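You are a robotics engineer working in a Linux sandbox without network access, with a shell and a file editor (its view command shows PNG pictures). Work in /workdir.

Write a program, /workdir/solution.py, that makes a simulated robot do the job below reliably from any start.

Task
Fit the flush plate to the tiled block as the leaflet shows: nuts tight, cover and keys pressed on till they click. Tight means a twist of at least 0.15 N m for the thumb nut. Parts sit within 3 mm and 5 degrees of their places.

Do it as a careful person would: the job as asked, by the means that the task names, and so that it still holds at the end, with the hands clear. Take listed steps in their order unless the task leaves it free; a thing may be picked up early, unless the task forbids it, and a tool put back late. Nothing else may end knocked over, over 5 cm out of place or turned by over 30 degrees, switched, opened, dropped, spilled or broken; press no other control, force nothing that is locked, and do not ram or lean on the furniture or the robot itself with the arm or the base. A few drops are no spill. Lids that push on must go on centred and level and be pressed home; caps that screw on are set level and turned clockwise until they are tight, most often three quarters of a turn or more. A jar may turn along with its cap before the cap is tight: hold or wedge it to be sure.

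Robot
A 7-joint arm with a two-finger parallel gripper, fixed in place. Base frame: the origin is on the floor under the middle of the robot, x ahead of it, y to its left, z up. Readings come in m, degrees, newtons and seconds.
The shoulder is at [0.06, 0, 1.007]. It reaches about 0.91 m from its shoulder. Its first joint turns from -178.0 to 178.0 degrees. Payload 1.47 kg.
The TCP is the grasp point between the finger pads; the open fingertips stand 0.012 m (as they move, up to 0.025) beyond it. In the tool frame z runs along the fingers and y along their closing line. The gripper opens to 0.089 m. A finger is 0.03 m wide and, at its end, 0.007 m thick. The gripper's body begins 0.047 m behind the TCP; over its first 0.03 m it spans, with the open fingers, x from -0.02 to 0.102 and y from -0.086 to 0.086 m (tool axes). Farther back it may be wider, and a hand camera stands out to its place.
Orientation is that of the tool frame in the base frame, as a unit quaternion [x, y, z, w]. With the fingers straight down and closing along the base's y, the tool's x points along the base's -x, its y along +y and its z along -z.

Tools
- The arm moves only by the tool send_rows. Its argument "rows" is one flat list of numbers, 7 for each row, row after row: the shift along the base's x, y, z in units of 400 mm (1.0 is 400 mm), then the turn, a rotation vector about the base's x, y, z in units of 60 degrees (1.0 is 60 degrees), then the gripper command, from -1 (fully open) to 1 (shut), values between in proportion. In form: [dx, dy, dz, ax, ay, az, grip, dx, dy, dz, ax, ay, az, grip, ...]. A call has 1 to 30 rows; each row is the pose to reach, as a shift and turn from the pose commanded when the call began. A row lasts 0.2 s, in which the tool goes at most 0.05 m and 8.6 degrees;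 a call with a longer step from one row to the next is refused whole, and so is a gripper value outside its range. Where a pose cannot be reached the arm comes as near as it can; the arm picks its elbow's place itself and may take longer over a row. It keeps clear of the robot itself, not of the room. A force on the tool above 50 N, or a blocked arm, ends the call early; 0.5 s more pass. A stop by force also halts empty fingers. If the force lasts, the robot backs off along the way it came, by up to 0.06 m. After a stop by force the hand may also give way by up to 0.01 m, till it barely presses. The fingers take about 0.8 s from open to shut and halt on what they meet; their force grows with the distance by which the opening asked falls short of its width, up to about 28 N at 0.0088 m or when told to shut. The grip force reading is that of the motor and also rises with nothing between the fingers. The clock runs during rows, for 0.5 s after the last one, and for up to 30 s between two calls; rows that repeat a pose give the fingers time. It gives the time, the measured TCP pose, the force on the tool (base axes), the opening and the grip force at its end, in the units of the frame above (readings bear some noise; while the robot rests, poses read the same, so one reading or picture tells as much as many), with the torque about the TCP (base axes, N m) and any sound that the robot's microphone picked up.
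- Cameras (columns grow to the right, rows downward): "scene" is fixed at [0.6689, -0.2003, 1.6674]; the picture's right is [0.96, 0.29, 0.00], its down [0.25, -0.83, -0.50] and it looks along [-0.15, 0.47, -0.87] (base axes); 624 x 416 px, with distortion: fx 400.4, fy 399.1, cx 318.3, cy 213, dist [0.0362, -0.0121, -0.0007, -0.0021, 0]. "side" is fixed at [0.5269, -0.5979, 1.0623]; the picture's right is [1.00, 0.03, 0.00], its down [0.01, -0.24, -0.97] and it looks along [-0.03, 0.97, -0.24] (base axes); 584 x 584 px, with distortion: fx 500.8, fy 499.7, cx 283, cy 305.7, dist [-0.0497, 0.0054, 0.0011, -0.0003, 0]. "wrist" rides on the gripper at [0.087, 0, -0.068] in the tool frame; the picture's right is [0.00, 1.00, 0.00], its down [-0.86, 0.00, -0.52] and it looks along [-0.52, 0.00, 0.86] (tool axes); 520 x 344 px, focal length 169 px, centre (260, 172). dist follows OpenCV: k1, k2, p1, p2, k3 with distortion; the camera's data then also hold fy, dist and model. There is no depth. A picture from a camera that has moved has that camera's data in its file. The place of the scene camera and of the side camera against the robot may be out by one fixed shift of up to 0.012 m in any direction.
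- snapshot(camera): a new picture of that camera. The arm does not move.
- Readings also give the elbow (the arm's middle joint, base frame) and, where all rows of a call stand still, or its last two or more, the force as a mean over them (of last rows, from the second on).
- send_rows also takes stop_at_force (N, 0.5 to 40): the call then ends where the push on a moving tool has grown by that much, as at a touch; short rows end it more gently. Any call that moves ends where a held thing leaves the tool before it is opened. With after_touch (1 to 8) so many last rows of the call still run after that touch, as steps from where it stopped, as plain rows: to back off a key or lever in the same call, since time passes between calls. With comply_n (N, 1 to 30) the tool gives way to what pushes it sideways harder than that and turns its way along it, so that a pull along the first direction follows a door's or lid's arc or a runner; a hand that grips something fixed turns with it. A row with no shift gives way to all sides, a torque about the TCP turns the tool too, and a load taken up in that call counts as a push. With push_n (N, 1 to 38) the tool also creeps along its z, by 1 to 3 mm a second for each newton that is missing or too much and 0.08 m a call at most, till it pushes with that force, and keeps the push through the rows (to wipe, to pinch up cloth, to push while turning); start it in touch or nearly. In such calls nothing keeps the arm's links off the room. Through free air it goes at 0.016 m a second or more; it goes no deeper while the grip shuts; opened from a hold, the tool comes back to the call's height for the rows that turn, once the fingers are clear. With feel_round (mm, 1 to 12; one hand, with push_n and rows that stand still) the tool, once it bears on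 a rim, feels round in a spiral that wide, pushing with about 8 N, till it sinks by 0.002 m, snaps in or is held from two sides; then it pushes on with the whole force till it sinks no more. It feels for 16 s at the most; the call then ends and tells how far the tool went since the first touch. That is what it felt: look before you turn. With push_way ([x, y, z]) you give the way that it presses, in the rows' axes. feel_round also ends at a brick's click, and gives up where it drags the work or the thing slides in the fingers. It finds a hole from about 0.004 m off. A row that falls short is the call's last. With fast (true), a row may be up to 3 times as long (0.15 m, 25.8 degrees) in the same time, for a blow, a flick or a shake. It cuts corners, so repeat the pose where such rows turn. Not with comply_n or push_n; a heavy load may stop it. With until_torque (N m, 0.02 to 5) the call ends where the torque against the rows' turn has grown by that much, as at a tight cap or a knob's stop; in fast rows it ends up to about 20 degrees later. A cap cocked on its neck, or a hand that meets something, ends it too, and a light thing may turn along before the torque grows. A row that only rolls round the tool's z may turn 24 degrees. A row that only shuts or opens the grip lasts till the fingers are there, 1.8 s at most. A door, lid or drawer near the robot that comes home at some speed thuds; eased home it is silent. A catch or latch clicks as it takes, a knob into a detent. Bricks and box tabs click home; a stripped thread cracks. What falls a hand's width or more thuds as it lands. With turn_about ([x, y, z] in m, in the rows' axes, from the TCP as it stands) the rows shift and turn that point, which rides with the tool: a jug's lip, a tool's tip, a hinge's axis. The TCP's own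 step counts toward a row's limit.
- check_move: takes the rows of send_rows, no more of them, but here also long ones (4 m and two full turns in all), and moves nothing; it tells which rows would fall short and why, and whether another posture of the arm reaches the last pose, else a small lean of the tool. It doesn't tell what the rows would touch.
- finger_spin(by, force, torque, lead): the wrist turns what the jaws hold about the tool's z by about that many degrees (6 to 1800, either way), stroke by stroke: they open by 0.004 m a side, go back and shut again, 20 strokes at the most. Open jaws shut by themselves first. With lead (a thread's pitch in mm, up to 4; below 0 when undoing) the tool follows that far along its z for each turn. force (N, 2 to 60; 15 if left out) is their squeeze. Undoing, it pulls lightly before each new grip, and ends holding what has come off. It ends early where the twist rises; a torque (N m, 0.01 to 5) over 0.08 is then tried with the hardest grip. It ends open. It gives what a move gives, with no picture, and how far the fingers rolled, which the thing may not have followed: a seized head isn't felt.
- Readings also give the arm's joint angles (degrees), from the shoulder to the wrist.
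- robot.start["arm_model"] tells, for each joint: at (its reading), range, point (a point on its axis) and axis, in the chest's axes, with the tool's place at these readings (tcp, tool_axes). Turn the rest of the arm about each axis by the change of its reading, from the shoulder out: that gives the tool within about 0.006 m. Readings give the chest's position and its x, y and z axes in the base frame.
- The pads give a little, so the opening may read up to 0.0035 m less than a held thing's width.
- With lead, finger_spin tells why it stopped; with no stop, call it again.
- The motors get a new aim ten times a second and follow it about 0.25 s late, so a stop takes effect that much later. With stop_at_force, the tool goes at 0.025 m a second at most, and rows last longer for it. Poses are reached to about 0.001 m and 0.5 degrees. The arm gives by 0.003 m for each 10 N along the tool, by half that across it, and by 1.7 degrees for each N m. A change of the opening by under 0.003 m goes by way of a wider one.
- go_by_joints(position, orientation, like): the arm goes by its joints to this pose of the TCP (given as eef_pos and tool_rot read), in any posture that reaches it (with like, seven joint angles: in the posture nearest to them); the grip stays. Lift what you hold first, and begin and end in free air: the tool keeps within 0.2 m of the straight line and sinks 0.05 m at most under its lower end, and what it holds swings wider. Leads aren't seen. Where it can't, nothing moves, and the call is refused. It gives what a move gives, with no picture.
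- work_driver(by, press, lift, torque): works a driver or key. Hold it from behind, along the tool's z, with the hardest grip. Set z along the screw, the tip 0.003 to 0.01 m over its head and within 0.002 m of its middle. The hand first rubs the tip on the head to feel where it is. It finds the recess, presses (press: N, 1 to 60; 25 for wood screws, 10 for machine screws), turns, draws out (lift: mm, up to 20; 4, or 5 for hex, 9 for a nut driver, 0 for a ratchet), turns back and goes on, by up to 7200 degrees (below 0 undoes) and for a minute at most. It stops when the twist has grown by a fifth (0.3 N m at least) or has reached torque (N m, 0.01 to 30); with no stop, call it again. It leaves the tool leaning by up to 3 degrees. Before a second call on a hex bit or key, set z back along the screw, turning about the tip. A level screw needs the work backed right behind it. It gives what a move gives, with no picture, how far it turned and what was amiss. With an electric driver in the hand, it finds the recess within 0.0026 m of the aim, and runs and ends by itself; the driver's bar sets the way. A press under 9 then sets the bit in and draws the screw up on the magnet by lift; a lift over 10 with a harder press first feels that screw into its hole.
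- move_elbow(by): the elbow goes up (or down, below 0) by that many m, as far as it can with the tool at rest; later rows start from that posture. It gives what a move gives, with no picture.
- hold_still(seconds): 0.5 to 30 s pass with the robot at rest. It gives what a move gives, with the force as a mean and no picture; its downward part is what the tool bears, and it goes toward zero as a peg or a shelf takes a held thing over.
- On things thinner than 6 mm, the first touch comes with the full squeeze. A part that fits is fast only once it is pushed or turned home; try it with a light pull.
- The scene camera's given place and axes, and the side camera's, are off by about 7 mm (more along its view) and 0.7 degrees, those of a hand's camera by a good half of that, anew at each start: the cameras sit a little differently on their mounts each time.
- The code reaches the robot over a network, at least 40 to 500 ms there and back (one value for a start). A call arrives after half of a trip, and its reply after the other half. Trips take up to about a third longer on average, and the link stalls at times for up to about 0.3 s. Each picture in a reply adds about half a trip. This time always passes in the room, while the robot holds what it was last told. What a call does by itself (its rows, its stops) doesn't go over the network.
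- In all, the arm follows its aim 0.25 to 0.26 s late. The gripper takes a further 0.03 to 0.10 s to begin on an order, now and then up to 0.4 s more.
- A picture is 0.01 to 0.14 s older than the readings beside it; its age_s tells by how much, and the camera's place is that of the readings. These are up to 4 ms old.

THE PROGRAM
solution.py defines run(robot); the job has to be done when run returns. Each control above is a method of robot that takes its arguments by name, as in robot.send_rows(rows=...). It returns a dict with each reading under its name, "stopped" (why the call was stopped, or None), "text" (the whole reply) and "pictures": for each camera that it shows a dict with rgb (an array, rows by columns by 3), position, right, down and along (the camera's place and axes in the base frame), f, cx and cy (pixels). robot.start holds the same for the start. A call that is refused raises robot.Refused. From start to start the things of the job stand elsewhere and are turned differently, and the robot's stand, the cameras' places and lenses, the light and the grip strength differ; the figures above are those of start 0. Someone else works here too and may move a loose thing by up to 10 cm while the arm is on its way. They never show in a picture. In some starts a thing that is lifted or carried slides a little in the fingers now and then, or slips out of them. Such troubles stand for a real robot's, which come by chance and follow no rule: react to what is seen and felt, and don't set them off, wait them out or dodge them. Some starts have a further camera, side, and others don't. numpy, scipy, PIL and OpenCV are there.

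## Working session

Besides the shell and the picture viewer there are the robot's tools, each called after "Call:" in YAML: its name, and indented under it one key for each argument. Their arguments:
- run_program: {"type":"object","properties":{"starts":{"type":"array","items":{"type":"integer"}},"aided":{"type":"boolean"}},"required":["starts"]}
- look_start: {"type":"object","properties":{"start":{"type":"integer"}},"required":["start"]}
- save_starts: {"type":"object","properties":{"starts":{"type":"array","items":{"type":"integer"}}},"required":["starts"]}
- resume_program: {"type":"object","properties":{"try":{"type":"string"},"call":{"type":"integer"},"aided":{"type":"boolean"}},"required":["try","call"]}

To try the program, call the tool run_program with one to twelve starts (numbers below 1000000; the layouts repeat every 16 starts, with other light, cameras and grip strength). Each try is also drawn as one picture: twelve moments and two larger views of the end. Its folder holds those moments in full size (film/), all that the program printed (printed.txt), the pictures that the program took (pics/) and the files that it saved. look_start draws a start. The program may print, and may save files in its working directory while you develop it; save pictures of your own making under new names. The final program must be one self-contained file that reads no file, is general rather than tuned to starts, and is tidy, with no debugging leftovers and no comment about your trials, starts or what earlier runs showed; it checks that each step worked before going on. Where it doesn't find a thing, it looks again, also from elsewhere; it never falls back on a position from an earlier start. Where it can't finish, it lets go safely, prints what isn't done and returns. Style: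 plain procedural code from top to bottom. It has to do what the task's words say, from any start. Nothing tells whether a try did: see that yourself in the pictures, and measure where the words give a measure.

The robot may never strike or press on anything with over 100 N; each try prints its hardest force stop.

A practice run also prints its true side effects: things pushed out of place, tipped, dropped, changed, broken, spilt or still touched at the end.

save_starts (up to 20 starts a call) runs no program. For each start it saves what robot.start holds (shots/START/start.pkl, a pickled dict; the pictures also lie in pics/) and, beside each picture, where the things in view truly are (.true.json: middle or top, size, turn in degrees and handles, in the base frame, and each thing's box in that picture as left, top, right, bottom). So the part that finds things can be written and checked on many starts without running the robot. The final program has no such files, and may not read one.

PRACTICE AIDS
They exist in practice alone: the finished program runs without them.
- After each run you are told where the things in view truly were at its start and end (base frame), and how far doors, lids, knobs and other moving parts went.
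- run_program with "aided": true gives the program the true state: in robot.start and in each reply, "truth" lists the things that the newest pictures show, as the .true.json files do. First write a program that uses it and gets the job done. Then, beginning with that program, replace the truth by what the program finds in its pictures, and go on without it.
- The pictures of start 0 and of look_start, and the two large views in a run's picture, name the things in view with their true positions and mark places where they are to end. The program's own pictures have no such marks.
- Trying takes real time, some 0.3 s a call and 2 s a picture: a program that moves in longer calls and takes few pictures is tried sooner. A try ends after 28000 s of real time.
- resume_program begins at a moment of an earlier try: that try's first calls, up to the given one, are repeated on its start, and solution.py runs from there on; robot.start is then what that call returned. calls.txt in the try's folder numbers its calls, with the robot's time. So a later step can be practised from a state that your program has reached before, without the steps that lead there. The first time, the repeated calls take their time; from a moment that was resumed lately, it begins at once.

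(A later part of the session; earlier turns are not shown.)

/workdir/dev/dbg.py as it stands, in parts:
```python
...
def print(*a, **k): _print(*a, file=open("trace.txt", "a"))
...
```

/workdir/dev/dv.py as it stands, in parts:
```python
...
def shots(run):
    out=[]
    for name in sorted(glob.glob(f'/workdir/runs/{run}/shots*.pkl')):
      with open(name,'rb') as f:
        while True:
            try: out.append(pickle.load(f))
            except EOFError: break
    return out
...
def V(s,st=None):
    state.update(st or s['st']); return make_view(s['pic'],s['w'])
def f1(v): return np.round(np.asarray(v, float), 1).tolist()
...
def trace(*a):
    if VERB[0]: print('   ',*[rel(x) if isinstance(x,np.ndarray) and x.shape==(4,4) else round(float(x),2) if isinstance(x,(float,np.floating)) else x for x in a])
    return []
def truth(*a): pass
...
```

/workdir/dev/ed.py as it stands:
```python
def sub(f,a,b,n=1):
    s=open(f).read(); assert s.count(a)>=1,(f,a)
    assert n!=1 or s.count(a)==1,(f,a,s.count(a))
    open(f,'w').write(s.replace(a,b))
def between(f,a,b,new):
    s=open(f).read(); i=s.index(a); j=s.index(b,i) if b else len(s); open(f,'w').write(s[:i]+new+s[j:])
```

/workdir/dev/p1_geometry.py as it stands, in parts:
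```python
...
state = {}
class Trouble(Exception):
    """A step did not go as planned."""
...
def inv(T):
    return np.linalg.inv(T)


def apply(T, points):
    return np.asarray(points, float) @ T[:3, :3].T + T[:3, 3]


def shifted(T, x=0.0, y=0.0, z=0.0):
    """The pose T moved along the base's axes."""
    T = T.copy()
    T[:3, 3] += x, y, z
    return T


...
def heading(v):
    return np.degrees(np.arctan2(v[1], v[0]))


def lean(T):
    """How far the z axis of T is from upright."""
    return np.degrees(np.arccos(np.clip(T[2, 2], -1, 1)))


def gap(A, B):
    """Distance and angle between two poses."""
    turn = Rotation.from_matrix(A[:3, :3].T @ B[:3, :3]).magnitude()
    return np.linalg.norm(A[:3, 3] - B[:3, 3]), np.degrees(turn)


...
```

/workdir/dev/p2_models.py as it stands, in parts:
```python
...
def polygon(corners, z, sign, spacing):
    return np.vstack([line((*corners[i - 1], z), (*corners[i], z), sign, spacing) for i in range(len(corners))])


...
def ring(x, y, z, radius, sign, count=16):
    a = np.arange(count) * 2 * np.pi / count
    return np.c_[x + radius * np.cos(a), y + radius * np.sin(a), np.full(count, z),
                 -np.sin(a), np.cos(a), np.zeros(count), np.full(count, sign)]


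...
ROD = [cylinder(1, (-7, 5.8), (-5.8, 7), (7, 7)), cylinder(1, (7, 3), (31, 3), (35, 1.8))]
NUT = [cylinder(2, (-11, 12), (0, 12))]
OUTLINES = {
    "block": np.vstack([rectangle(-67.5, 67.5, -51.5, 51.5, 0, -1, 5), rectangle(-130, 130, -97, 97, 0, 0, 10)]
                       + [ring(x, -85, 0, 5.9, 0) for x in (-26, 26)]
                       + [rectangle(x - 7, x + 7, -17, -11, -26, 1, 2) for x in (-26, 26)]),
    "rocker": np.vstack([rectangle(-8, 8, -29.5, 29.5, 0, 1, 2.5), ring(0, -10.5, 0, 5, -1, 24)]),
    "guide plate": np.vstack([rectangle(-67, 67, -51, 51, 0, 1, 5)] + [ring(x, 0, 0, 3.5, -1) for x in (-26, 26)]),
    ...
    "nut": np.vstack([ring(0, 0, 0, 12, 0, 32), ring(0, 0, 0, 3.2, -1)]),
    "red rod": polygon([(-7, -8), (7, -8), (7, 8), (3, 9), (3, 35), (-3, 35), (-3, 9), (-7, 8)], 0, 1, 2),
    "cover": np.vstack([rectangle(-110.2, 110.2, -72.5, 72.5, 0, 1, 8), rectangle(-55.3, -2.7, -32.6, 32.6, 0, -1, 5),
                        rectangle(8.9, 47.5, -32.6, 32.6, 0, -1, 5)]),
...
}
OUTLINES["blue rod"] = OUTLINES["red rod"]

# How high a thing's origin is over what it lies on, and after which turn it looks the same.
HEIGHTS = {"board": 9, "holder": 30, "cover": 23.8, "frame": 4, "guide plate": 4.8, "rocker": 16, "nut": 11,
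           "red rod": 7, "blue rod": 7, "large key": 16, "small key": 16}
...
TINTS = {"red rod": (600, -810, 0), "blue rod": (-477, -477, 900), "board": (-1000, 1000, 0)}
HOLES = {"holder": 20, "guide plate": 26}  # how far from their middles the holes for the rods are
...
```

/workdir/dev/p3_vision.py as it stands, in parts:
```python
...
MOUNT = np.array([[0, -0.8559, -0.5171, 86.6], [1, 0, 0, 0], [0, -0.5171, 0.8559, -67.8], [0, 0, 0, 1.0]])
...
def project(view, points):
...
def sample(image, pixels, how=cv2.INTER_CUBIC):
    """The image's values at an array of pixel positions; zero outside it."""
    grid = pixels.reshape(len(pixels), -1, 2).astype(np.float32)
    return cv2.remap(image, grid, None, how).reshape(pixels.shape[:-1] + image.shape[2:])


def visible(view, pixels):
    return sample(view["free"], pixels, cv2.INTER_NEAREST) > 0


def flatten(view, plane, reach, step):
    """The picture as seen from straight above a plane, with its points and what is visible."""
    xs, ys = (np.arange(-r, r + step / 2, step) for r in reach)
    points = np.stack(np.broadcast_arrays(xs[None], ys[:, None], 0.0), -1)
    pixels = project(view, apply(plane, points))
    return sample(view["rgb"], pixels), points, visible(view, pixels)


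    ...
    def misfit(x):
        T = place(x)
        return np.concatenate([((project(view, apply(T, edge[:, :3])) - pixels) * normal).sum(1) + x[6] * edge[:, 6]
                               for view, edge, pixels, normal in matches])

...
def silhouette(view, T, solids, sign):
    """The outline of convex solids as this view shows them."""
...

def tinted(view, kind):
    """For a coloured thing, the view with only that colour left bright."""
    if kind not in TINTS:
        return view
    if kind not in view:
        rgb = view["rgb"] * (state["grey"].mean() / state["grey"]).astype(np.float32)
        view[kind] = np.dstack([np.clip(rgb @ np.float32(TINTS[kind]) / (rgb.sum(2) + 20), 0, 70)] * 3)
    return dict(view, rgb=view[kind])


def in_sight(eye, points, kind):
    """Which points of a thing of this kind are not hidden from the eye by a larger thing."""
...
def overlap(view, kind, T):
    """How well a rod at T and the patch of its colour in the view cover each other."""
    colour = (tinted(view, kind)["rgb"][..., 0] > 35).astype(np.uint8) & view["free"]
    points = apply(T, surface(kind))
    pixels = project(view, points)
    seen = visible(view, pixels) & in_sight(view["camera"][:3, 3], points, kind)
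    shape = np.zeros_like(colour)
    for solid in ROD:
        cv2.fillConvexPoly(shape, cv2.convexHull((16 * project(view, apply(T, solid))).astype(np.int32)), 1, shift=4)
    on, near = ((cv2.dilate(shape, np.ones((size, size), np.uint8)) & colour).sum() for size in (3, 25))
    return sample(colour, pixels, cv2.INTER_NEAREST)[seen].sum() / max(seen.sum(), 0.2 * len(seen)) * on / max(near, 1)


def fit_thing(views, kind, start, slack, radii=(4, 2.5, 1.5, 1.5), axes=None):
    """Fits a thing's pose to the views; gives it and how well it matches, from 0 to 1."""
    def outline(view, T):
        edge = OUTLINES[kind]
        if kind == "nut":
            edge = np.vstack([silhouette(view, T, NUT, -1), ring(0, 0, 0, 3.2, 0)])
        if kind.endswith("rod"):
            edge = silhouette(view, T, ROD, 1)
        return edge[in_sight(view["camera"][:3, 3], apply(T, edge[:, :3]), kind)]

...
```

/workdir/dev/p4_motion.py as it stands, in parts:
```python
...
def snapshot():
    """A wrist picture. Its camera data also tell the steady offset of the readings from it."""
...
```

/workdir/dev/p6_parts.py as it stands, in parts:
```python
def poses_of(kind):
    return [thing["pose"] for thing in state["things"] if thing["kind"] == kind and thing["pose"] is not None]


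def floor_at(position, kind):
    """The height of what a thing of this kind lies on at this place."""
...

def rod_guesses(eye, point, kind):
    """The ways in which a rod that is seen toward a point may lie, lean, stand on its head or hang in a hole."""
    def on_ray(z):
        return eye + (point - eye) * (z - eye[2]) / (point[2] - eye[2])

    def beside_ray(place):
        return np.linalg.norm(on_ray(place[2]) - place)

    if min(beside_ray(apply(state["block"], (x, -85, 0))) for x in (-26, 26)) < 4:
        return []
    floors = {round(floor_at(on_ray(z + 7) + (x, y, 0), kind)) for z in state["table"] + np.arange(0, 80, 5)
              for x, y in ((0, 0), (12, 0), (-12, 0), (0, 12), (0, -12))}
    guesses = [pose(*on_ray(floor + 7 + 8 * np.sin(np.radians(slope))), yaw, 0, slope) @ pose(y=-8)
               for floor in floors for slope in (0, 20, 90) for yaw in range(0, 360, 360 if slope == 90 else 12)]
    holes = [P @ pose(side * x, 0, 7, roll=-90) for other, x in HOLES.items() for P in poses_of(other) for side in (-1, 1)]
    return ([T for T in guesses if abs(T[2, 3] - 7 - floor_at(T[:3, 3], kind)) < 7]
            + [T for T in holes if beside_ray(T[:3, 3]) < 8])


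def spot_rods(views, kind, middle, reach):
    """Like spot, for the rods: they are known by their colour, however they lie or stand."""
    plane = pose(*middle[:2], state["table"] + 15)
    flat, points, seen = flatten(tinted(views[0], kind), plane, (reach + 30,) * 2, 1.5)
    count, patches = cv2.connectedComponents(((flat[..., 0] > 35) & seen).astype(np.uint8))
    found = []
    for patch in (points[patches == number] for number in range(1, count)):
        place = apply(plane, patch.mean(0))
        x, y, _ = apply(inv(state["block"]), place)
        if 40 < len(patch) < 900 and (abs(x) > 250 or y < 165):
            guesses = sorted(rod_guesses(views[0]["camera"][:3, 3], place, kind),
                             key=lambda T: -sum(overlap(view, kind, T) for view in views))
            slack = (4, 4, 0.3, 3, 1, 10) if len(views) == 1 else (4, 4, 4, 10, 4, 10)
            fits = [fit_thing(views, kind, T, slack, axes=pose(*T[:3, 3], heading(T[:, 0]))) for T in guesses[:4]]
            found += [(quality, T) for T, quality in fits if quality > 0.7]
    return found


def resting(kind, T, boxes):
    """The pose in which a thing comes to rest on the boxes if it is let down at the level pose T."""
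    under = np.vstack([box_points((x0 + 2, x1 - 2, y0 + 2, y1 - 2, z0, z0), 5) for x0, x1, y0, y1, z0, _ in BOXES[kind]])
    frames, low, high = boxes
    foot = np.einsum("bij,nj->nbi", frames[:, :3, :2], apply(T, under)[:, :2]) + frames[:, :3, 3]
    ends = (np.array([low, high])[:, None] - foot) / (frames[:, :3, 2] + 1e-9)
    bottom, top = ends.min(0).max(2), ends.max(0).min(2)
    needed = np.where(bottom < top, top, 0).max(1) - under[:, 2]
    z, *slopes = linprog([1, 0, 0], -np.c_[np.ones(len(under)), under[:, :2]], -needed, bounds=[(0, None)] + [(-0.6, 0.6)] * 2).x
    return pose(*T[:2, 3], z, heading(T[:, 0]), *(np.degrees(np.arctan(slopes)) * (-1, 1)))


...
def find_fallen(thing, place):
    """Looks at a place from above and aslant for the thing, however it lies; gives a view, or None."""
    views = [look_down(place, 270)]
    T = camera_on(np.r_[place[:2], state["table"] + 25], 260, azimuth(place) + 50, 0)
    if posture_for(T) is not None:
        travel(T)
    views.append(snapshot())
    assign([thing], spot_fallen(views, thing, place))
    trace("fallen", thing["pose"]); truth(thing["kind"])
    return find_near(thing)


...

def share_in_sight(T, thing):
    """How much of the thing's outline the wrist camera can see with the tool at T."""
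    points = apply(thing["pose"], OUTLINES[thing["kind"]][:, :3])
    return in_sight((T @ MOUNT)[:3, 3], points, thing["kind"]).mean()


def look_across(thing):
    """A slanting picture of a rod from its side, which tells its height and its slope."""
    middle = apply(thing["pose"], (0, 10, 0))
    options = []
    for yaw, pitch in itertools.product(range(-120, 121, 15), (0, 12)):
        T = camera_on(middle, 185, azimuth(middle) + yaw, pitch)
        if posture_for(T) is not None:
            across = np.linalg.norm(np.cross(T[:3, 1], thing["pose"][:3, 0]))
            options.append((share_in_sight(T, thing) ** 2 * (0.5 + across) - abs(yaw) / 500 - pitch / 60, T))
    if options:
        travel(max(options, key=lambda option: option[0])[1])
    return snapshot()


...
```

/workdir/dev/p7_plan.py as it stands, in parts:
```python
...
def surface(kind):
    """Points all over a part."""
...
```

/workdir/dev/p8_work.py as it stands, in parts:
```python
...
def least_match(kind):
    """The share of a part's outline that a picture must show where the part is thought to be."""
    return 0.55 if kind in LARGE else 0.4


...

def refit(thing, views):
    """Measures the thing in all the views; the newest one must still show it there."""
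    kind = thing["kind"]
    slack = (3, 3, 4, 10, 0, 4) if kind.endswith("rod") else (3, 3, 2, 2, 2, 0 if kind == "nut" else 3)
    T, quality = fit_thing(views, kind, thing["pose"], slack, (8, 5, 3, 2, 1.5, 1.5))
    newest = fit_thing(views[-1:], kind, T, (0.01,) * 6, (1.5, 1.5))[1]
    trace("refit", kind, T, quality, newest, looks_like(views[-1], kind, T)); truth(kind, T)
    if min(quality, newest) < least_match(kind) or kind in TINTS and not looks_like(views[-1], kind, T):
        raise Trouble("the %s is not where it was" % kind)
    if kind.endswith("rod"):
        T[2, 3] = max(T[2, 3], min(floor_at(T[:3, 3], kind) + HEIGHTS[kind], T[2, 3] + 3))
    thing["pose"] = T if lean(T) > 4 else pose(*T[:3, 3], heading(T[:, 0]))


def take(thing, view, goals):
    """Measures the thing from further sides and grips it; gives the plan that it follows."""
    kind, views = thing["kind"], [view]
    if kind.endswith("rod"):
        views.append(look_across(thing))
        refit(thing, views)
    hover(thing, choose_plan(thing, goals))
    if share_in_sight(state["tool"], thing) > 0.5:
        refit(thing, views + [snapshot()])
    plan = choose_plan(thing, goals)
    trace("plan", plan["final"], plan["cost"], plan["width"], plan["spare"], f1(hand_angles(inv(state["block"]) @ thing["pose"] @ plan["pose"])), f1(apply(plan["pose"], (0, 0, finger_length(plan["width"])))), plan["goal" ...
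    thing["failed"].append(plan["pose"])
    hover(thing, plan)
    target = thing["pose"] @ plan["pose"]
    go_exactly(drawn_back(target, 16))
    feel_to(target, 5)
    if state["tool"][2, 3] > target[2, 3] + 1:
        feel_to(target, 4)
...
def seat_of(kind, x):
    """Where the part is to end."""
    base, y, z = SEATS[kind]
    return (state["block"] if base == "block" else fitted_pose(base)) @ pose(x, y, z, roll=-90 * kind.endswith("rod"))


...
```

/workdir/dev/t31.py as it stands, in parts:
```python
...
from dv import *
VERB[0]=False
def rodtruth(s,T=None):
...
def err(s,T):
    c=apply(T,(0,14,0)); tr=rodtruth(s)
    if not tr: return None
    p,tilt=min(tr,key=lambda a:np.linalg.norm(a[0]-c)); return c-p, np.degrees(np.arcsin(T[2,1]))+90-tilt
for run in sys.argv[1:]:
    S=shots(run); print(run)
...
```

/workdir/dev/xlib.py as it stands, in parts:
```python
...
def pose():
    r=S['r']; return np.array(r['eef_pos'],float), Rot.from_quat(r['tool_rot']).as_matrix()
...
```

View /tmp/a.png

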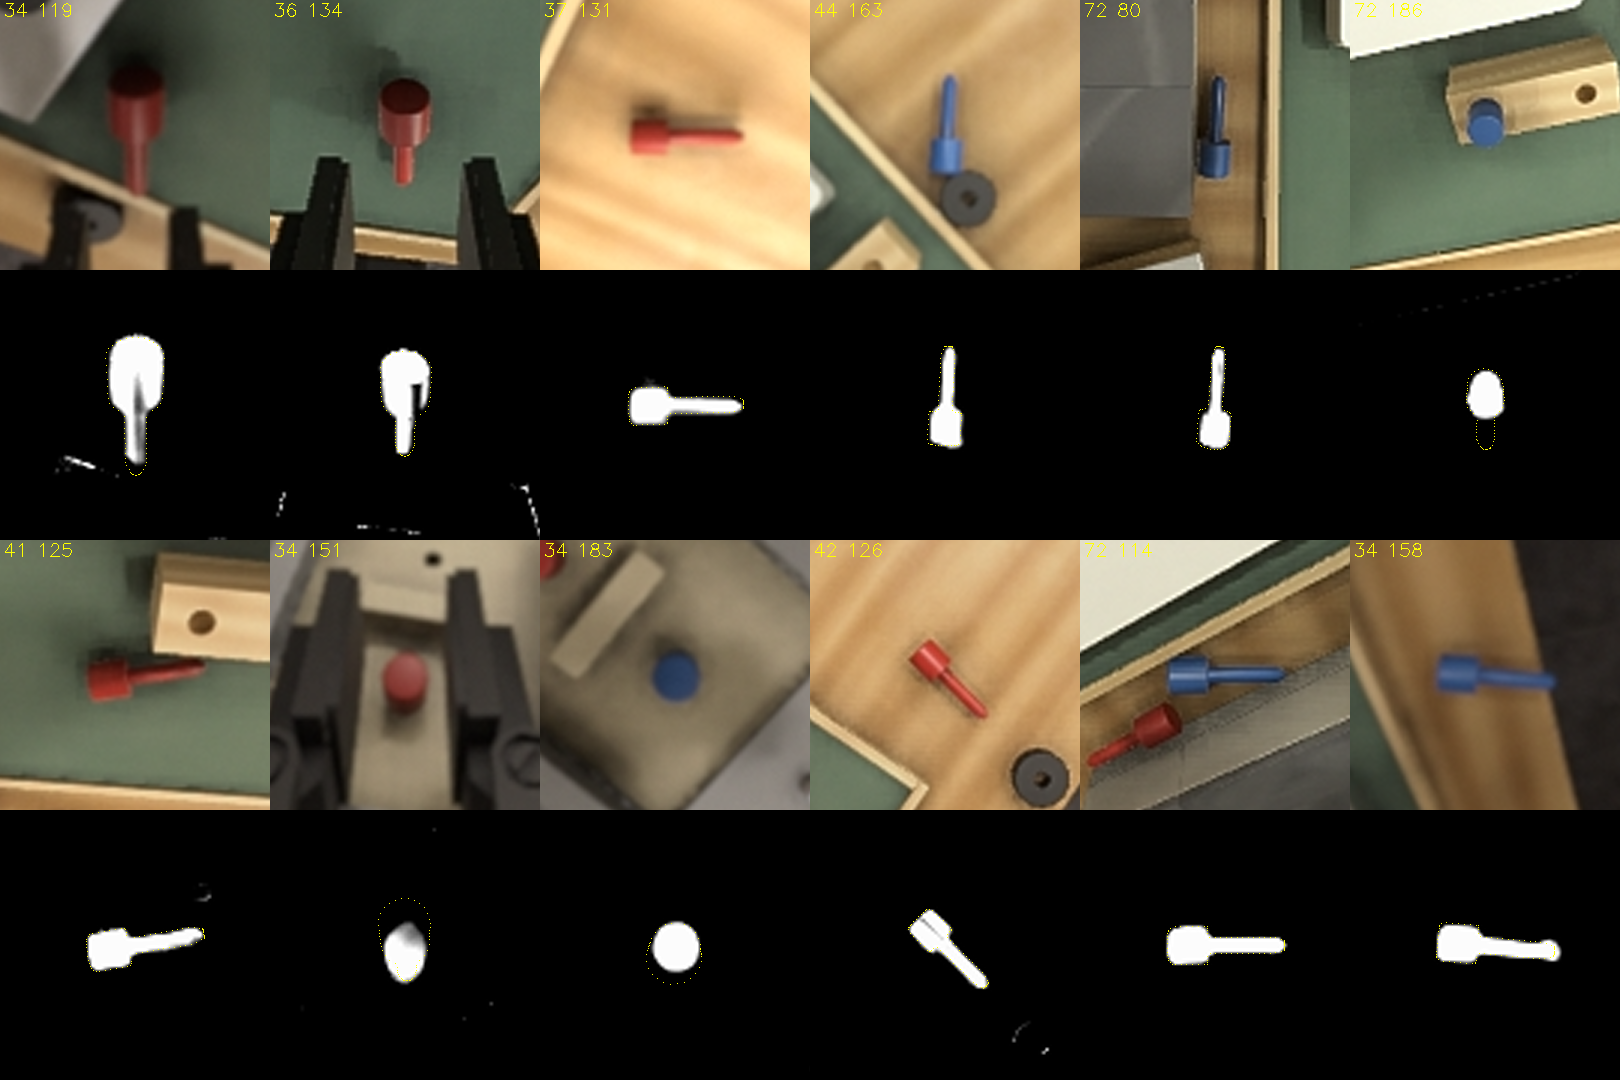

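```bash
cd /workdir/dev; python3 - <<'E'
from ed import *
sub('p3_vision.py','''        view[kind] = np.dstack([np.clip(rgb @ np.float32(TINTS[kind]) / (rgb.sum(2) + 20), 0, 70)] * 3)
''','''        tint = np.clip(rgb @ np.float32(TINTS[kind]) / (rgb.sum(2) + 20), 0, 70)
        view[kind] = np.dstack([cv2.morphologyEx(tint, cv2.MORPH_CLOSE, disc(5))] * 3)
''')
sub('p3_vision.py','def tinted','''def disc(size):
    return cv2.getStructuringElement(cv2.MORPH_ELLIPSE, (size, size))


def tinted''')
sub('p3_vision.py','[..., 0] > 35).astype(np.uint8) & view["free"]','[..., 0] > 20).astype(np.uint8) & view["free"]')
sub('p3_vision.py','''    on, near = ((cv2.dilate(shape, np.ones((size, size), np.uint8)) & colour).sum() for size in (3, 25))
    return sample(colour, pixels, cv2.INTER_NEAREST)[seen].sum() / max(seen.sum(), 0.2 * len(seen)) * on / max(near, 1)
''','''    on, near = ((cv2.dilate(shape, np.ones((size, size), np.uint8)) & colour).sum() for size in (3, 25))
    covered = sample(cv2.dilate(colour, disc(3)), pixels, cv2.INTER_NEAREST)[seen].sum()
    return covered / max(seen.sum(), 0.2 * len(seen)) * on / max(near, 1)
''')
between('p6_parts.py','def rod_guesses','def resting','''def rod_guesses(eye, point, kind):
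    """The ways in which a rod that is seen toward a point may hang in a hole, stand on its head, lie or lean."""
    def on_ray(z):
        return eye + (point - eye) * (z - eye[2]) / (point[2] - eye[2])

    def beside_ray(place):
        return np.linalg.norm(on_ray(place[2]) - place)

    if min(beside_ray(apply(state["block"], (x, -85, 0))) for x in (-26, 26)) < 4:
        return []
    holes = [P @ pose(side * x, 0, 7, roll=-90) for other, x in HOLES.items() for P in poses_of(other) for side in (-1, 1)]
    holes = [T for T in holes if beside_ray(T[:3, 3]) < 8]
    floors = {round(floor_at(on_ray(z + 7) + (x, y, 0), kind), 1) for z in state["table"] + np.arange(0, 80, 5)
              for x, y in ((0, 0), (12, 0), (-12, 0), (0, 12), (0, -12))}
    ways = [(yaw, slope) for yaw in range(0, 360, 12) for slope in (0, 20)] + [(0, 90)] * (not holes)
    guesses = [pose(*on_ray(floor + 7 + 8 * np.sin(np.radians(slope))), yaw, 0, slope) @ pose(y=-8)
               for floor in floors for yaw, slope in ways]
    return holes + [T for T in guesses if any(abs(floor_at(apply(T, (x, 0, 0)), kind) + 7 - T[2, 3]) < 1 for x in (0, -6, 6))]


def spot_rods(views, kind, middle, reach):
    """Like spot, for the rods: they are known by their colour, however they lie or stand."""
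    def merit(T, quality):
        return quality - abs(T[2, 1]) / 12 / len(views)

    plane = pose(*middle[:2], state["table"] + 15)
    flat, points, seen = flatten(tinted(views[0], kind), plane, (reach + 30,) * 2, 1.5)
    count, patches = cv2.connectedComponents(((flat[..., 0] > 20) & seen).astype(np.uint8))
    found = []
    for patch in (points[patches == number] for number in range(1, count)):
        place = apply(plane, patch.mean(0))
        x, y, _ = apply(inv(state["block"]), place)
        if 40 < len(patch) < 900 and (abs(x) > 250 or y < 165):
            guesses = sorted(rod_guesses(views[0]["camera"][:3, 3], place, kind),
                             key=lambda T: -merit(T, np.mean([overlap(view, kind, T) for view in views])))
            slack = (4, 4, 0.3, 3, 1, 10) if len(views) == 1 else (4, 4, 2, 10, 4, 10)
            fits = [fit_thing(views, kind, T, slack, axes=pose(*T[:3, 3], heading(T[:, 0]))) for T in guesses[:4]]
            found += [(merit(T, quality), T) for T, quality in fits if quality > 0.75]
    return found


''')
E
cat >> t31.py <<'E'
E
cat > t32.py <<'E'
# two-view and three-view rod estimates against the truth
from dv import *
exec(open('t31.py').read().split('for run in')[0].split('VERB[0]=False')[1])
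import re
for run in sys.argv[1:]:
    S={s['n']:s for s in shots(run)}; L=open('/workdir/runs/%s/trace.txt'%run).read()
    for m in re.finditer(r'#(\d+) \d+s locate (\w+ rod) \[.*\n#(\d+) \d+s refit.*\n(?:   truth.*\n)*(?:#(\d+) \d+s refit)?',L):
        ns=[int(m.group(i)) for i in (1,3,4) if m.group(i)]; kind=m.group(2); vs=[V(S[n],S[ns[1]]['st']) for n in ns]
        th=[t for t in state['things'] if t['kind']==kind][0]; o='%s #%d %s'%(run[-2:],ns[0],kind[0])
        for k in (1,2):
            f=spot_rods(vs[:k],kind,th['pose'][:3,3],60)
            if not f: o+=' NONE'; T=None; continue
            q,T=max(f,key=lambda a:a[0]); e=err(S[ns[1]],T); o+=' | %.2f %s %.0f'%(q,f1(e[0]),e[1])
        if len(vs)==3 and T is not None:
            T,q=fit_thing(vs,kind,T,(3,3,2,6,2,4),(5,3,2,1.5,1.5),axes=pose(*T[:3,3],heading(T[:,0]))); e=err(S[ns[1]],T); o+=' | %.2f %s %.0f'%(q,f1(e[0]),e[1])
        print(o.replace(', ',','))
E
export OMP_NUM_THREADS=1 OPENBLAS_NUM_THREADS=1; (python3 t32.py 027_start72 024_start34 024_start36 > /tmp/o1 2>&1 & python3 t32.py 024_start37 024_start41 024_start42 024_start44 023_start20 > /tmp/o2 2>&1; wait); cat /tmp/o1 /tmp/o2
```

```text
72 #22 r | 0.86 [0.7,0.0,-1.0] -1 | 0.86 [0.6,-0.0,-1.0] 2
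72 #29 r | 1.00 [0.7,-0.3,-0.8] -1 | 1.00 [0.3,-0.1,-0.9] 0
72 #36 r | 0.84 [0.2,0.8,-1.0] -1 | 0.85 [0.4,0.7,-1.9] 2
72 #40 b | 1.00 [0.3,-0.4,-1.0] -1 | 0.98 [-0.0,-0.4,-0.2] 3 | 0.98 [-0.1,-0.5,-0.5] -2
72 #59 b | 1.00 [-0.2,-0.3,-1.7] -4 | 0.99 [-0.1,-0.2,-0.5] -0 | 0.97 [-0.0,0.0,-1.4] -3
72 #80 b | 0.95 [-0.1,0.2,-0.9] -1 | 0.96 [0.2,0.3,-0.7] 1
72 #98 b | 1.00 [-0.9,-0.7,-1.6] -4 | 1.00 [-0.5,-0.6,-0.7] -3 | 1.00 [-0.5,-0.5,-1.4] -2
72 #112 b | 0.99 [0.7,-0.1,-1.3] -3 | 0.99 [0.7,-0.1,-1.1] -1 | 0.92 [0.6,-0.1,-1.0] -1
72 #137 b | 1.00 [0.4,-0.5,-1.3] -3 | 1.00 [0.4,-0.4,-0.7] -2 | 1.00 [0.5,-0.4,-0.3] -3
72 #151 b | 1.00 [-0.1,-0.5,-1.2] -2 | 1.00 [-0.3,-0.5,-2.0] -2
72 #164 b | 1.00 [0.4,-0.4,-0.6] 0 | 1.00 [0.5,-0.2,-0.5] -0 | 1.00 [0.2,-0.1,-0.8] -1
72 #184 b | 0.92 [0.6,0.1,-0.9] 0 | 0.89 [-0.4,0.1,1.2] 3 | 0.95 [-0.4,-0.0,1.8] 3
72 #198 b | 0.92 [0.6,0.1,-0.9] 0 | 0.82 [-0.1,-0.1,1.1] 1 | 0.88 [-0.4,-0.5,1.4] 3
72 #213 b | 0.92 [0.7,-0.2,-0.9] 0 | 0.90 [-0.4,-0.2,1.6] 3 | 0.93 [-0.5,-0.1,1.6] 4
34 #115 r | 0.99 [0.3,0.5,-0.6] -1 | 0.98 [0.3,0.5,-0.0] 0 | 0.98 [0.3,0.6,-0.4] -3
34 #131 r | 1.00 [0.0,0.4,-0.9] -3 | 1.00 [-0.0,0.3,-0.5] -1 | 0.97 [0.2,0.2,-0.1] -3
34 #156 b | 0.97 [-1.0,-1.0,1.1] 3 | 0.98 [-1.0,-1.1,0.8] 1 | 0.90 [-1.1,-0.9,0.4] 0
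36 #111 r | 1.00 [-0.4,-0.3,-0.6] -4 | 1.00 [-0.5,-0.2,-0.4] -3 | 1.00 [-0.3,-0.3,-0.0] -3
36 #128 r | 1.00 [-0.1,0.4,-0.8] -3 | 0.99 [0.1,0.1,0.0] -0 | 0.98 [0.1,0.1,-0.3] -1
36 #155 b | 1.00 [0.7,-0.3,-0.3] -2 | 1.00 [0.6,-0.3,1.1] -1 | 1.00 [0.5,-0.5,0.3] -2
37 #129 r | 0.99 [-1.1,0.6,-1.2] -4 | 0.98 [-1.1,0.4,-0.5] 2 | 0.98 [-0.9,0.4,-0.7] 2
37 #146 r | 0.99 [-0.9,0.3,-1.5] -3 | 0.98 [-0.9,-0.1,-0.9] -3 | 0.98 [-0.8,0.0,-0.8] -3
37 #172 b | 0.98 [-0.1,-0.6,-1.3] -3 | 0.99 [-0.7,-0.7,-1.7] -4 | 0.99 [0.1,-0.5,-0.8] -4
41 #123 r | 1.00 [0.1,0.3,-0.5] -2 | 0.98 [0.2,0.1,-0.4] 0 | 0.98 [0.4,0.1,-0.1] -1
41 #150 b | 1.00 [-0.3,2.0,-3.1] -0 | 0.98 [-0.3,0.8,-0.5] 3 | 0.96 [-0.1,0.4,-0.2] -0
42 #126 r | 1.00 [0.2,0.2,-0.8] -3 | 1.00 [0.2,0.2,0.5] -1 | 0.89 [0.2,0.4,-0.0] -1
42 #154 b | 1.00 [0.7,0.9,-0.7] -2 | 1.00 [0.4,0.6,-0.2] -2 | 0.97 [0.5,0.4,0.1] -2
44 #117 r | 1.00 [-1.1,-0.3,-0.3] -2 | 1.00 [-1.1,-0.3,-0.1] -1 | 0.99 [-1.0,-0.3,-0.2] -0
44 #137 r | 1.00 [0.7,-0.4,-1.1] -3 | 0.97 [0.2,-0.4,-0.3] 1 | 0.98 [-0.0,-0.7,-0.8] -1
44 #163 b | 0.99 [-2.0,-0.5,-0.2] 2 | 0.99 [-1.8,-0.6,-2.0] -2 | 0.97 [-2.2,-0.3,-1.0] -1
44 #182 b | 0.99 [-0.5,-0.3,-0.3] -1 | 0.99 [-0.8,-0.3,0.6] -0 | 0.94 [-1.0,-0.8,0.0] -1
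20 #207 r | 1.00 [0.0,-0.7,-0.8] -4 | 1.00 [-0.1,-0.5,0.4] -3
20 #225 r | 1.00 [-0.2,0.3,-1.0] -3 | 0.97 [-0.1,0.1,0.1] -2
```

```bash
cd /workdir/dev; python3 - <<'E'
from ed import *
between('p8_work.py','def refit','def take','''def refit(thing, views):
    """Measures the thing in all the views; the newest one must still show it there."""
    kind = thing["kind"]
    if kind.endswith("rod"):
        quality, T = max(spot_rods(views, kind, thing["pose"][:3, 3], 30), key=lambda one: one[0], default=(0, thing["pose"]))
        rest = floor_at(T[:3, 3], kind) + HEIGHTS[kind]
        T = shifted(T, z=(rest - T[2, 3]) * (abs(rest - T[2, 3]) < 2.5))
    else:
        slack = (3, 3, 2, 2, 2, 0 if kind == "nut" else 3)
        T, quality = fit_thing(views, kind, thing["pose"], slack, (8, 5, 3, 2, 1.5, 1.5))
        quality = min(quality, fit_thing(views[-1:], kind, T, (0.01,) * 6, (1.5, 1.5))[1])
    trace("refit", kind, T, quality); truth(kind, T)
    if quality < least_match(kind):
        raise Trouble("the %s is not where it was" % kind)
    thing["pose"] = T if lean(T) > (5.5 if kind.endswith("rod") else 4) else pose(*T[:3, 3], heading(T[:, 0]))


''')
sub('p8_work.py','''    if share_in_sight(state["tool"], thing) > 0.5:
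        refit(thing, views + [snapshot()])
''','''    views.append(snapshot())
    if share_in_sight(state["tool"], thing, views[-1]) > 0.4:
        refit(thing, views)
''')
between('p6_parts.py','def share_in_sight','def look_across','''def share_in_sight(T, thing, view=None):
    """How much of the thing the wrist camera can see with the tool at T; given a view, past the fingers too."""
    points = apply(thing["pose"], surface(thing["kind"]))
    clear = in_sight((T @ MOUNT)[:3, 3], points, thing["kind"])
    return (clear & visible(view, project(view, points)) if view else clear).mean()


''')
s=open('p2_models.py').read()
s=s.replace('''    "red rod": polygon([(-7, -8), (7, -8), (7, 8), (3, 9), (3, 35), (-3, 35), (-3, 9), (-7, 8)], 0, 1, 2),
''','').replace('OUTLINES["blue rod"] = OUTLINES["red rod"]\n','')
open('p2_models.py','w').write(s)
sub('p3_vision.py','''        edge = OUTLINES[kind]
        if kind == "nut":
            edge = np.vstack([silhouette(view, T, NUT, -1), ring(0, 0, 0, 3.2, 0)])
        if kind.endswith("rod"):
            edge = silhouette(view, T, ROD, 1)
''','''        if kind == "nut":
            edge = np.vstack([silhouette(view, T, NUT, -1), ring(0, 0, 0, 3.2, 0)])
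        else:
            edge = silhouette(view, T, ROD, 1) if kind.endswith("rod") else OUTLINES[kind]
''')
E
cat > t33.py <<'E'
# measure_fit of rods, and the share in sight in hover views
from dv import *
import re
for run in sys.argv[1:]:
    S={s['n']:s for s in shots(run)}; L=open('/workdir/runs/%s/trace.txt'%run).read(); N=sorted(S)
    for m in re.finditer(r'#(\d+) \d+s measured (\w+ rod)',L):
        n=int(m.group(1)); kind=m.group(2); vs=[V(S[k],S[n]['st']) for k in (N[N.index(n)-1],n)]
        th=[t for t in state['things'] if t['kind']==kind][0]; seat=seat_of(kind,-26 if 'red' in kind else 26)
        o=run[-2:]+kind[0]
        for st in (seat,th['pose']):
            T,q=fit_thing(vs,kind,st,(2,4,2,.5,0,.5),(5,3,2,1.5,1.5)); o+=' | %s %s'%([round(float(overlap(v,kind,T)),2) for v in vs],f1(misfit(dict(th,pose=T),seat)))
        print(o)
    o=[]
    for m in re.finditer(r'#(\d+) \d+s refit ([a-z ]+) \[.*\n(?:   truth.*\n)*#\d+ \d+s plan',L):
        s=S[int(m.group(1))]; v=V(s); th=min([t for t in state['things'] if t['kind']==m.group(2)],key=lambda t:gap(t['pose'],state['tool'])[0])
        o.append('%s%.2f'%(m.group(2)[:2],share_in_sight(state['tool'],th,v)))
    print(*o)
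E
python3 t33.py 024_start34 024_start36 024_start37 024_start41 024_start42 024_start44 027_start72
```

```text
34r | [0.9, 0.99] [0.8, -0.9, 0.1] | [0.69, 0.86] [0.6, 10.3, 0.2]
34b | [1.0, 0.95] [0.4, 0.1, 0.0] | [0.79, 0.86] [0.3, 9.0, 0.2]
ro1.00 ro1.00 gu0.89 fr0.86 re1.00 re1.00 bl1.00 co0.87 la1.00 sm1.00
36r | [0.93, 1.0] [0.5, -0.8, 0.1] | [0.77, 0.93] [0.5, 8.5, 0.2]
36b | [0.99, 0.99] [0.6, 0.9, 0.2] | [0.73, 0.86] [0.2, 13.3, 0.1]
ro1.00 ro1.00 gu0.90 fr0.85 re1.00 re1.00 bl1.00 co0.88 la1.00 sm1.00
37r | [0.79, 0.98] [0.1, -0.3, 0.1] | [0.74, 0.86] [1.0, 10.4, 0.2]
37b | [0.98, 0.96] [1.2, 1.3, 0.1] | [0.98, 0.97] [1.1, 2.6, 0.0]
ro0.86 ro1.00 ro1.00 gu0.90 fr0.85 re1.00 re1.00 bl1.00 co0.90 la1.00 sm1.00
41r | [0.94, 0.99] [0.5, 1.3, 0.1] | [0.78, 0.87] [0.7, 8.9, 0.1]
41b | [0.97, 0.97] [0.6, 1.5, 0.1] | [0.84, 0.88] [0.6, 8.6, 0.2]
ro0.97 ro1.00 ro1.00 gu0.89 fr0.84 re1.00 bl1.00 co0.82 la1.00 sm1.00
42r | [0.96, 1.0] [1.0, 1.2, 0.1] | [0.79, 0.88] [1.0, 9.1, 0.1]
42b | [0.98, 0.97] [0.6, 1.0, 0.1] | [0.77, 0.89] [0.6, 10.9, 0.2]
ro1.00 ro1.00 gu0.89 fr0.86 re1.00 bl1.00 co0.91 la1.00 sm1.00 sm1.00
44r | [0.85, 0.99] [0.5, 0.5, 0.1] | [0.76, 0.92] [0.6, 10.2, 0.1]
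44b | [0.99, 0.99] [0.9, 1.1, 0.1] | [0.83, 0.9] [1.0, 9.5, 0.1]
ro1.00 ro1.00 gu0.89 fr0.83 re1.00 re1.00 bl1.00 bl1.00 co0.91 la1.00 sm1.00
bl0.98 bl1.00 bl1.00 bl1.00 bl0.65 bl1.00 bl1.00 bl1.00 bl1.00 bl1.00
```

```bash
cd /workdir/dev; ls -la; wc -l p[0-9]_*.py dbg.py x*.py; cat mk.py
```

```text
total 400
drwxr-xr-x 3 agent agent  4096 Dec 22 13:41 .
drwxr-xr-x 7 agent agent  4096 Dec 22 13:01 ..
-rw-r--r-- 1 agent agent  1035 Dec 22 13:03 an.py
-rw-r--r-- 1 agent agent   499 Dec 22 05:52 cal0.pkl
-rw-r--r-- 1 agent agent   568 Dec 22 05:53 cal1.pkl
-rw-r--r-- 1 agent agent  1240 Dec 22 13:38 crop.py
-rw-r--r-- 1 agent agent  4894 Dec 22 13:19 dbg.py
-rw-r--r-- 1 agent agent  2294 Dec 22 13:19 dv.py
-rw-r--r-- 1 agent agent   285 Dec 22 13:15 ed.py
-rw-r--r-- 1 agent agent  5182 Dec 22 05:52 fitdev.py
-rw-r--r-- 1 agent agent  2874 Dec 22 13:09 lay.py
-rw-r--r-- 1 agent agent  1047 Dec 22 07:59 lay2.py
-rw-r--r-- 1 agent agent   259 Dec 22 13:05 lay3.py
-rw-r--r-- 1 agent agent  1623 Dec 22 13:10 lay4.py
-rw-r--r-- 1 agent agent 41664 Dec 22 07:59 layouts.pkl
-rw-r--r-- 1 agent agent  1058 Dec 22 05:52 m1.py
-rw-r--r-- 1 agent agent  1480 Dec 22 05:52 m2.py
-rw-r--r-- 1 agent agent  3338 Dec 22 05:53 m3.py
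-rw-r--r-- 1 agent agent   252 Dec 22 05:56 mk.py
drwxr-xr-x 2 agent agent  4096 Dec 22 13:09 old
-rw-r--r-- 1 agent agent  2245 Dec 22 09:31 p1_geometry.py
-rw-r--r-- 1 agent agent  6396 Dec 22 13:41 p2_models.py
-rw-r--r-- 1 agent agent 12707 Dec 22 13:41 p3_vision.py
-rw-r--r-- 1 agent agent  8841 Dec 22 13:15 p4_motion.py
-rw-r--r-- 1 agent agent  2758 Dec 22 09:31 p5_find.py
-rw-r--r-- 1 agent agent 13602 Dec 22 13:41 p6_parts.py
-rw-r--r-- 1 agent agent 13786 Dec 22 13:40 p7_plan.py
-rw-r--r-- 1 agent agent 14662 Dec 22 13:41 p8_work.py
-rw-r--r-- 1 agent agent  1755 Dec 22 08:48 stress.py
-rw-r--r-- 1 agent agent   877 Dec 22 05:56 t1.py
-rw-r--r-- 1 agent agent   334 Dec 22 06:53 t10.py
-rw-r--r-- 1 agent agent   619 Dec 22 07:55 t11.py
-rw-r--r-- 1 agent agent  1231 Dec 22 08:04 t12.py
-rw-r--r-- 1 agent agent   825 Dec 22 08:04 t13.py
-rw-r--r-- 1 agent agent   621 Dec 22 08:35 t14.py
-rw-r--r-- 1 agent agent  1064 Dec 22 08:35 t15.py
-rw-r--r-- 1 agent agent   606 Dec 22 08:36 t16.py
-rw-r--r-- 1 agent agent  1006 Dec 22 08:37 t17.py
-rw-r--r-- 1 agent agent   911 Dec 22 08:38 t18.py
-rw-r--r-- 1 agent agent   622 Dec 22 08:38 t19.py
-rw-r--r-- 1 agent agent   558 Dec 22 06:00 t2.py
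-rw-r--r-- 1 agent agent   898 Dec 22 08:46 t20.py
-rw-r--r-- 1 agent agent   972 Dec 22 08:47 t21.py
-rw-r--r-- 1 agent agent   739 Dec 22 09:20 t22.py
-rw-r--r-- 1 agent agent   288 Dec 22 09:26 t23.py
-rw-r--r-- 1 agent agent  1367 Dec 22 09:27 t24.py
-rw-r--r-- 1 agent agent  1045 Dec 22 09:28 t25.py
-rw-r--r-- 1 agent agent   649 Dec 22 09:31 t26.py
-rw-r--r-- 1 agent agent   320 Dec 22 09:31 t27.py
-rw-r--r-- 1 agent agent   199 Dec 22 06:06 t3.py
-rw-r--r-- 1 agent agent   665 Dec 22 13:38 t30.py
-rw-r--r-- 1 agent agent  1254 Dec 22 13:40 t31.py
-rw-r--r-- 1 agent agent  1091 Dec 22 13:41 t32.py
-rw-r--r-- 1 agent agent  1077 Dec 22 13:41 t33.py
-rw-r--r-- 1 agent agent   671 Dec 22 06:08 t4.py
-rw-r--r-- 1 agent agent  1536 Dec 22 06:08 t5.py
-rw-r--r-- 1 agent agent  1422 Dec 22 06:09 t6.py
-rw-r--r-- 1 agent agent  1037 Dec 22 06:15 t7.py
-rw-r--r-- 1 agent agent   478 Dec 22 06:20 t8.py
-rw-r--r-- 1 agent agent   444 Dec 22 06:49 t9.py
-rwxr-xr-x 1 agent agent   321 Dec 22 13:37 tq.sh
-rwxr-xr-x 1 agent agent   205 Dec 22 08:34 tr.sh
-rw-r--r-- 1 agent agent  1257 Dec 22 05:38 v.py
-rw-r--r-- 1 agent agent  1385 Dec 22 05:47 x1.py
-rw-r--r-- 1 agent agent   731 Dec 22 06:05 x2.py
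-rw-r--r-- 1 agent agent   630 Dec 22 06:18 x3.py
-rw-r--r-- 1 agent agent   578 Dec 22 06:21 x4.py
-rw-r--r-- 1 agent agent  1402 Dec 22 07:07 x5.py
-rw-r--r-- 1 agent agent   837 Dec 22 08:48 x6.py
-rw-r--r-- 1 agent agent  1078 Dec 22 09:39 x7.py
-rw-r--r-- 1 agent agent  3119 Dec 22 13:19 x8.py
-rw-r--r-- 1 agent agent  2353 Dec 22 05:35 xlib.py
   86 p1_geometry.py
  105 p2_models.py
  253 p3_vision.py
  205 p4_motion.py
   54 p5_find.py
  277 p6_parts.py
  270 p7_plan.py
  347 p8_work.py
   71 dbg.py
   24 x1.py
   13 x2.py
   12 x3.py
   10 x4.py
   21 x5.py
   18 x6.py
   22 x7.py
   54 x8.py
   50 xlib.py
 1892 total
import glob,sys
def core(): return ''.join(open(f).read() for f in sorted(glob.glob('/workdir/dev/p[0-9]_*.py')))
if __name__=='__main__':
    open('/workdir/solution.py','w').write(core()+''.join(open('/workdir/dev/'+f).read() for f in sys.argv[1:]))
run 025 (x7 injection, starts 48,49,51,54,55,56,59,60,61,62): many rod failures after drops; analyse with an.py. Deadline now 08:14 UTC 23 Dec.
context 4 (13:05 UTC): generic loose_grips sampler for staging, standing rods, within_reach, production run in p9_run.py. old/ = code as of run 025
```

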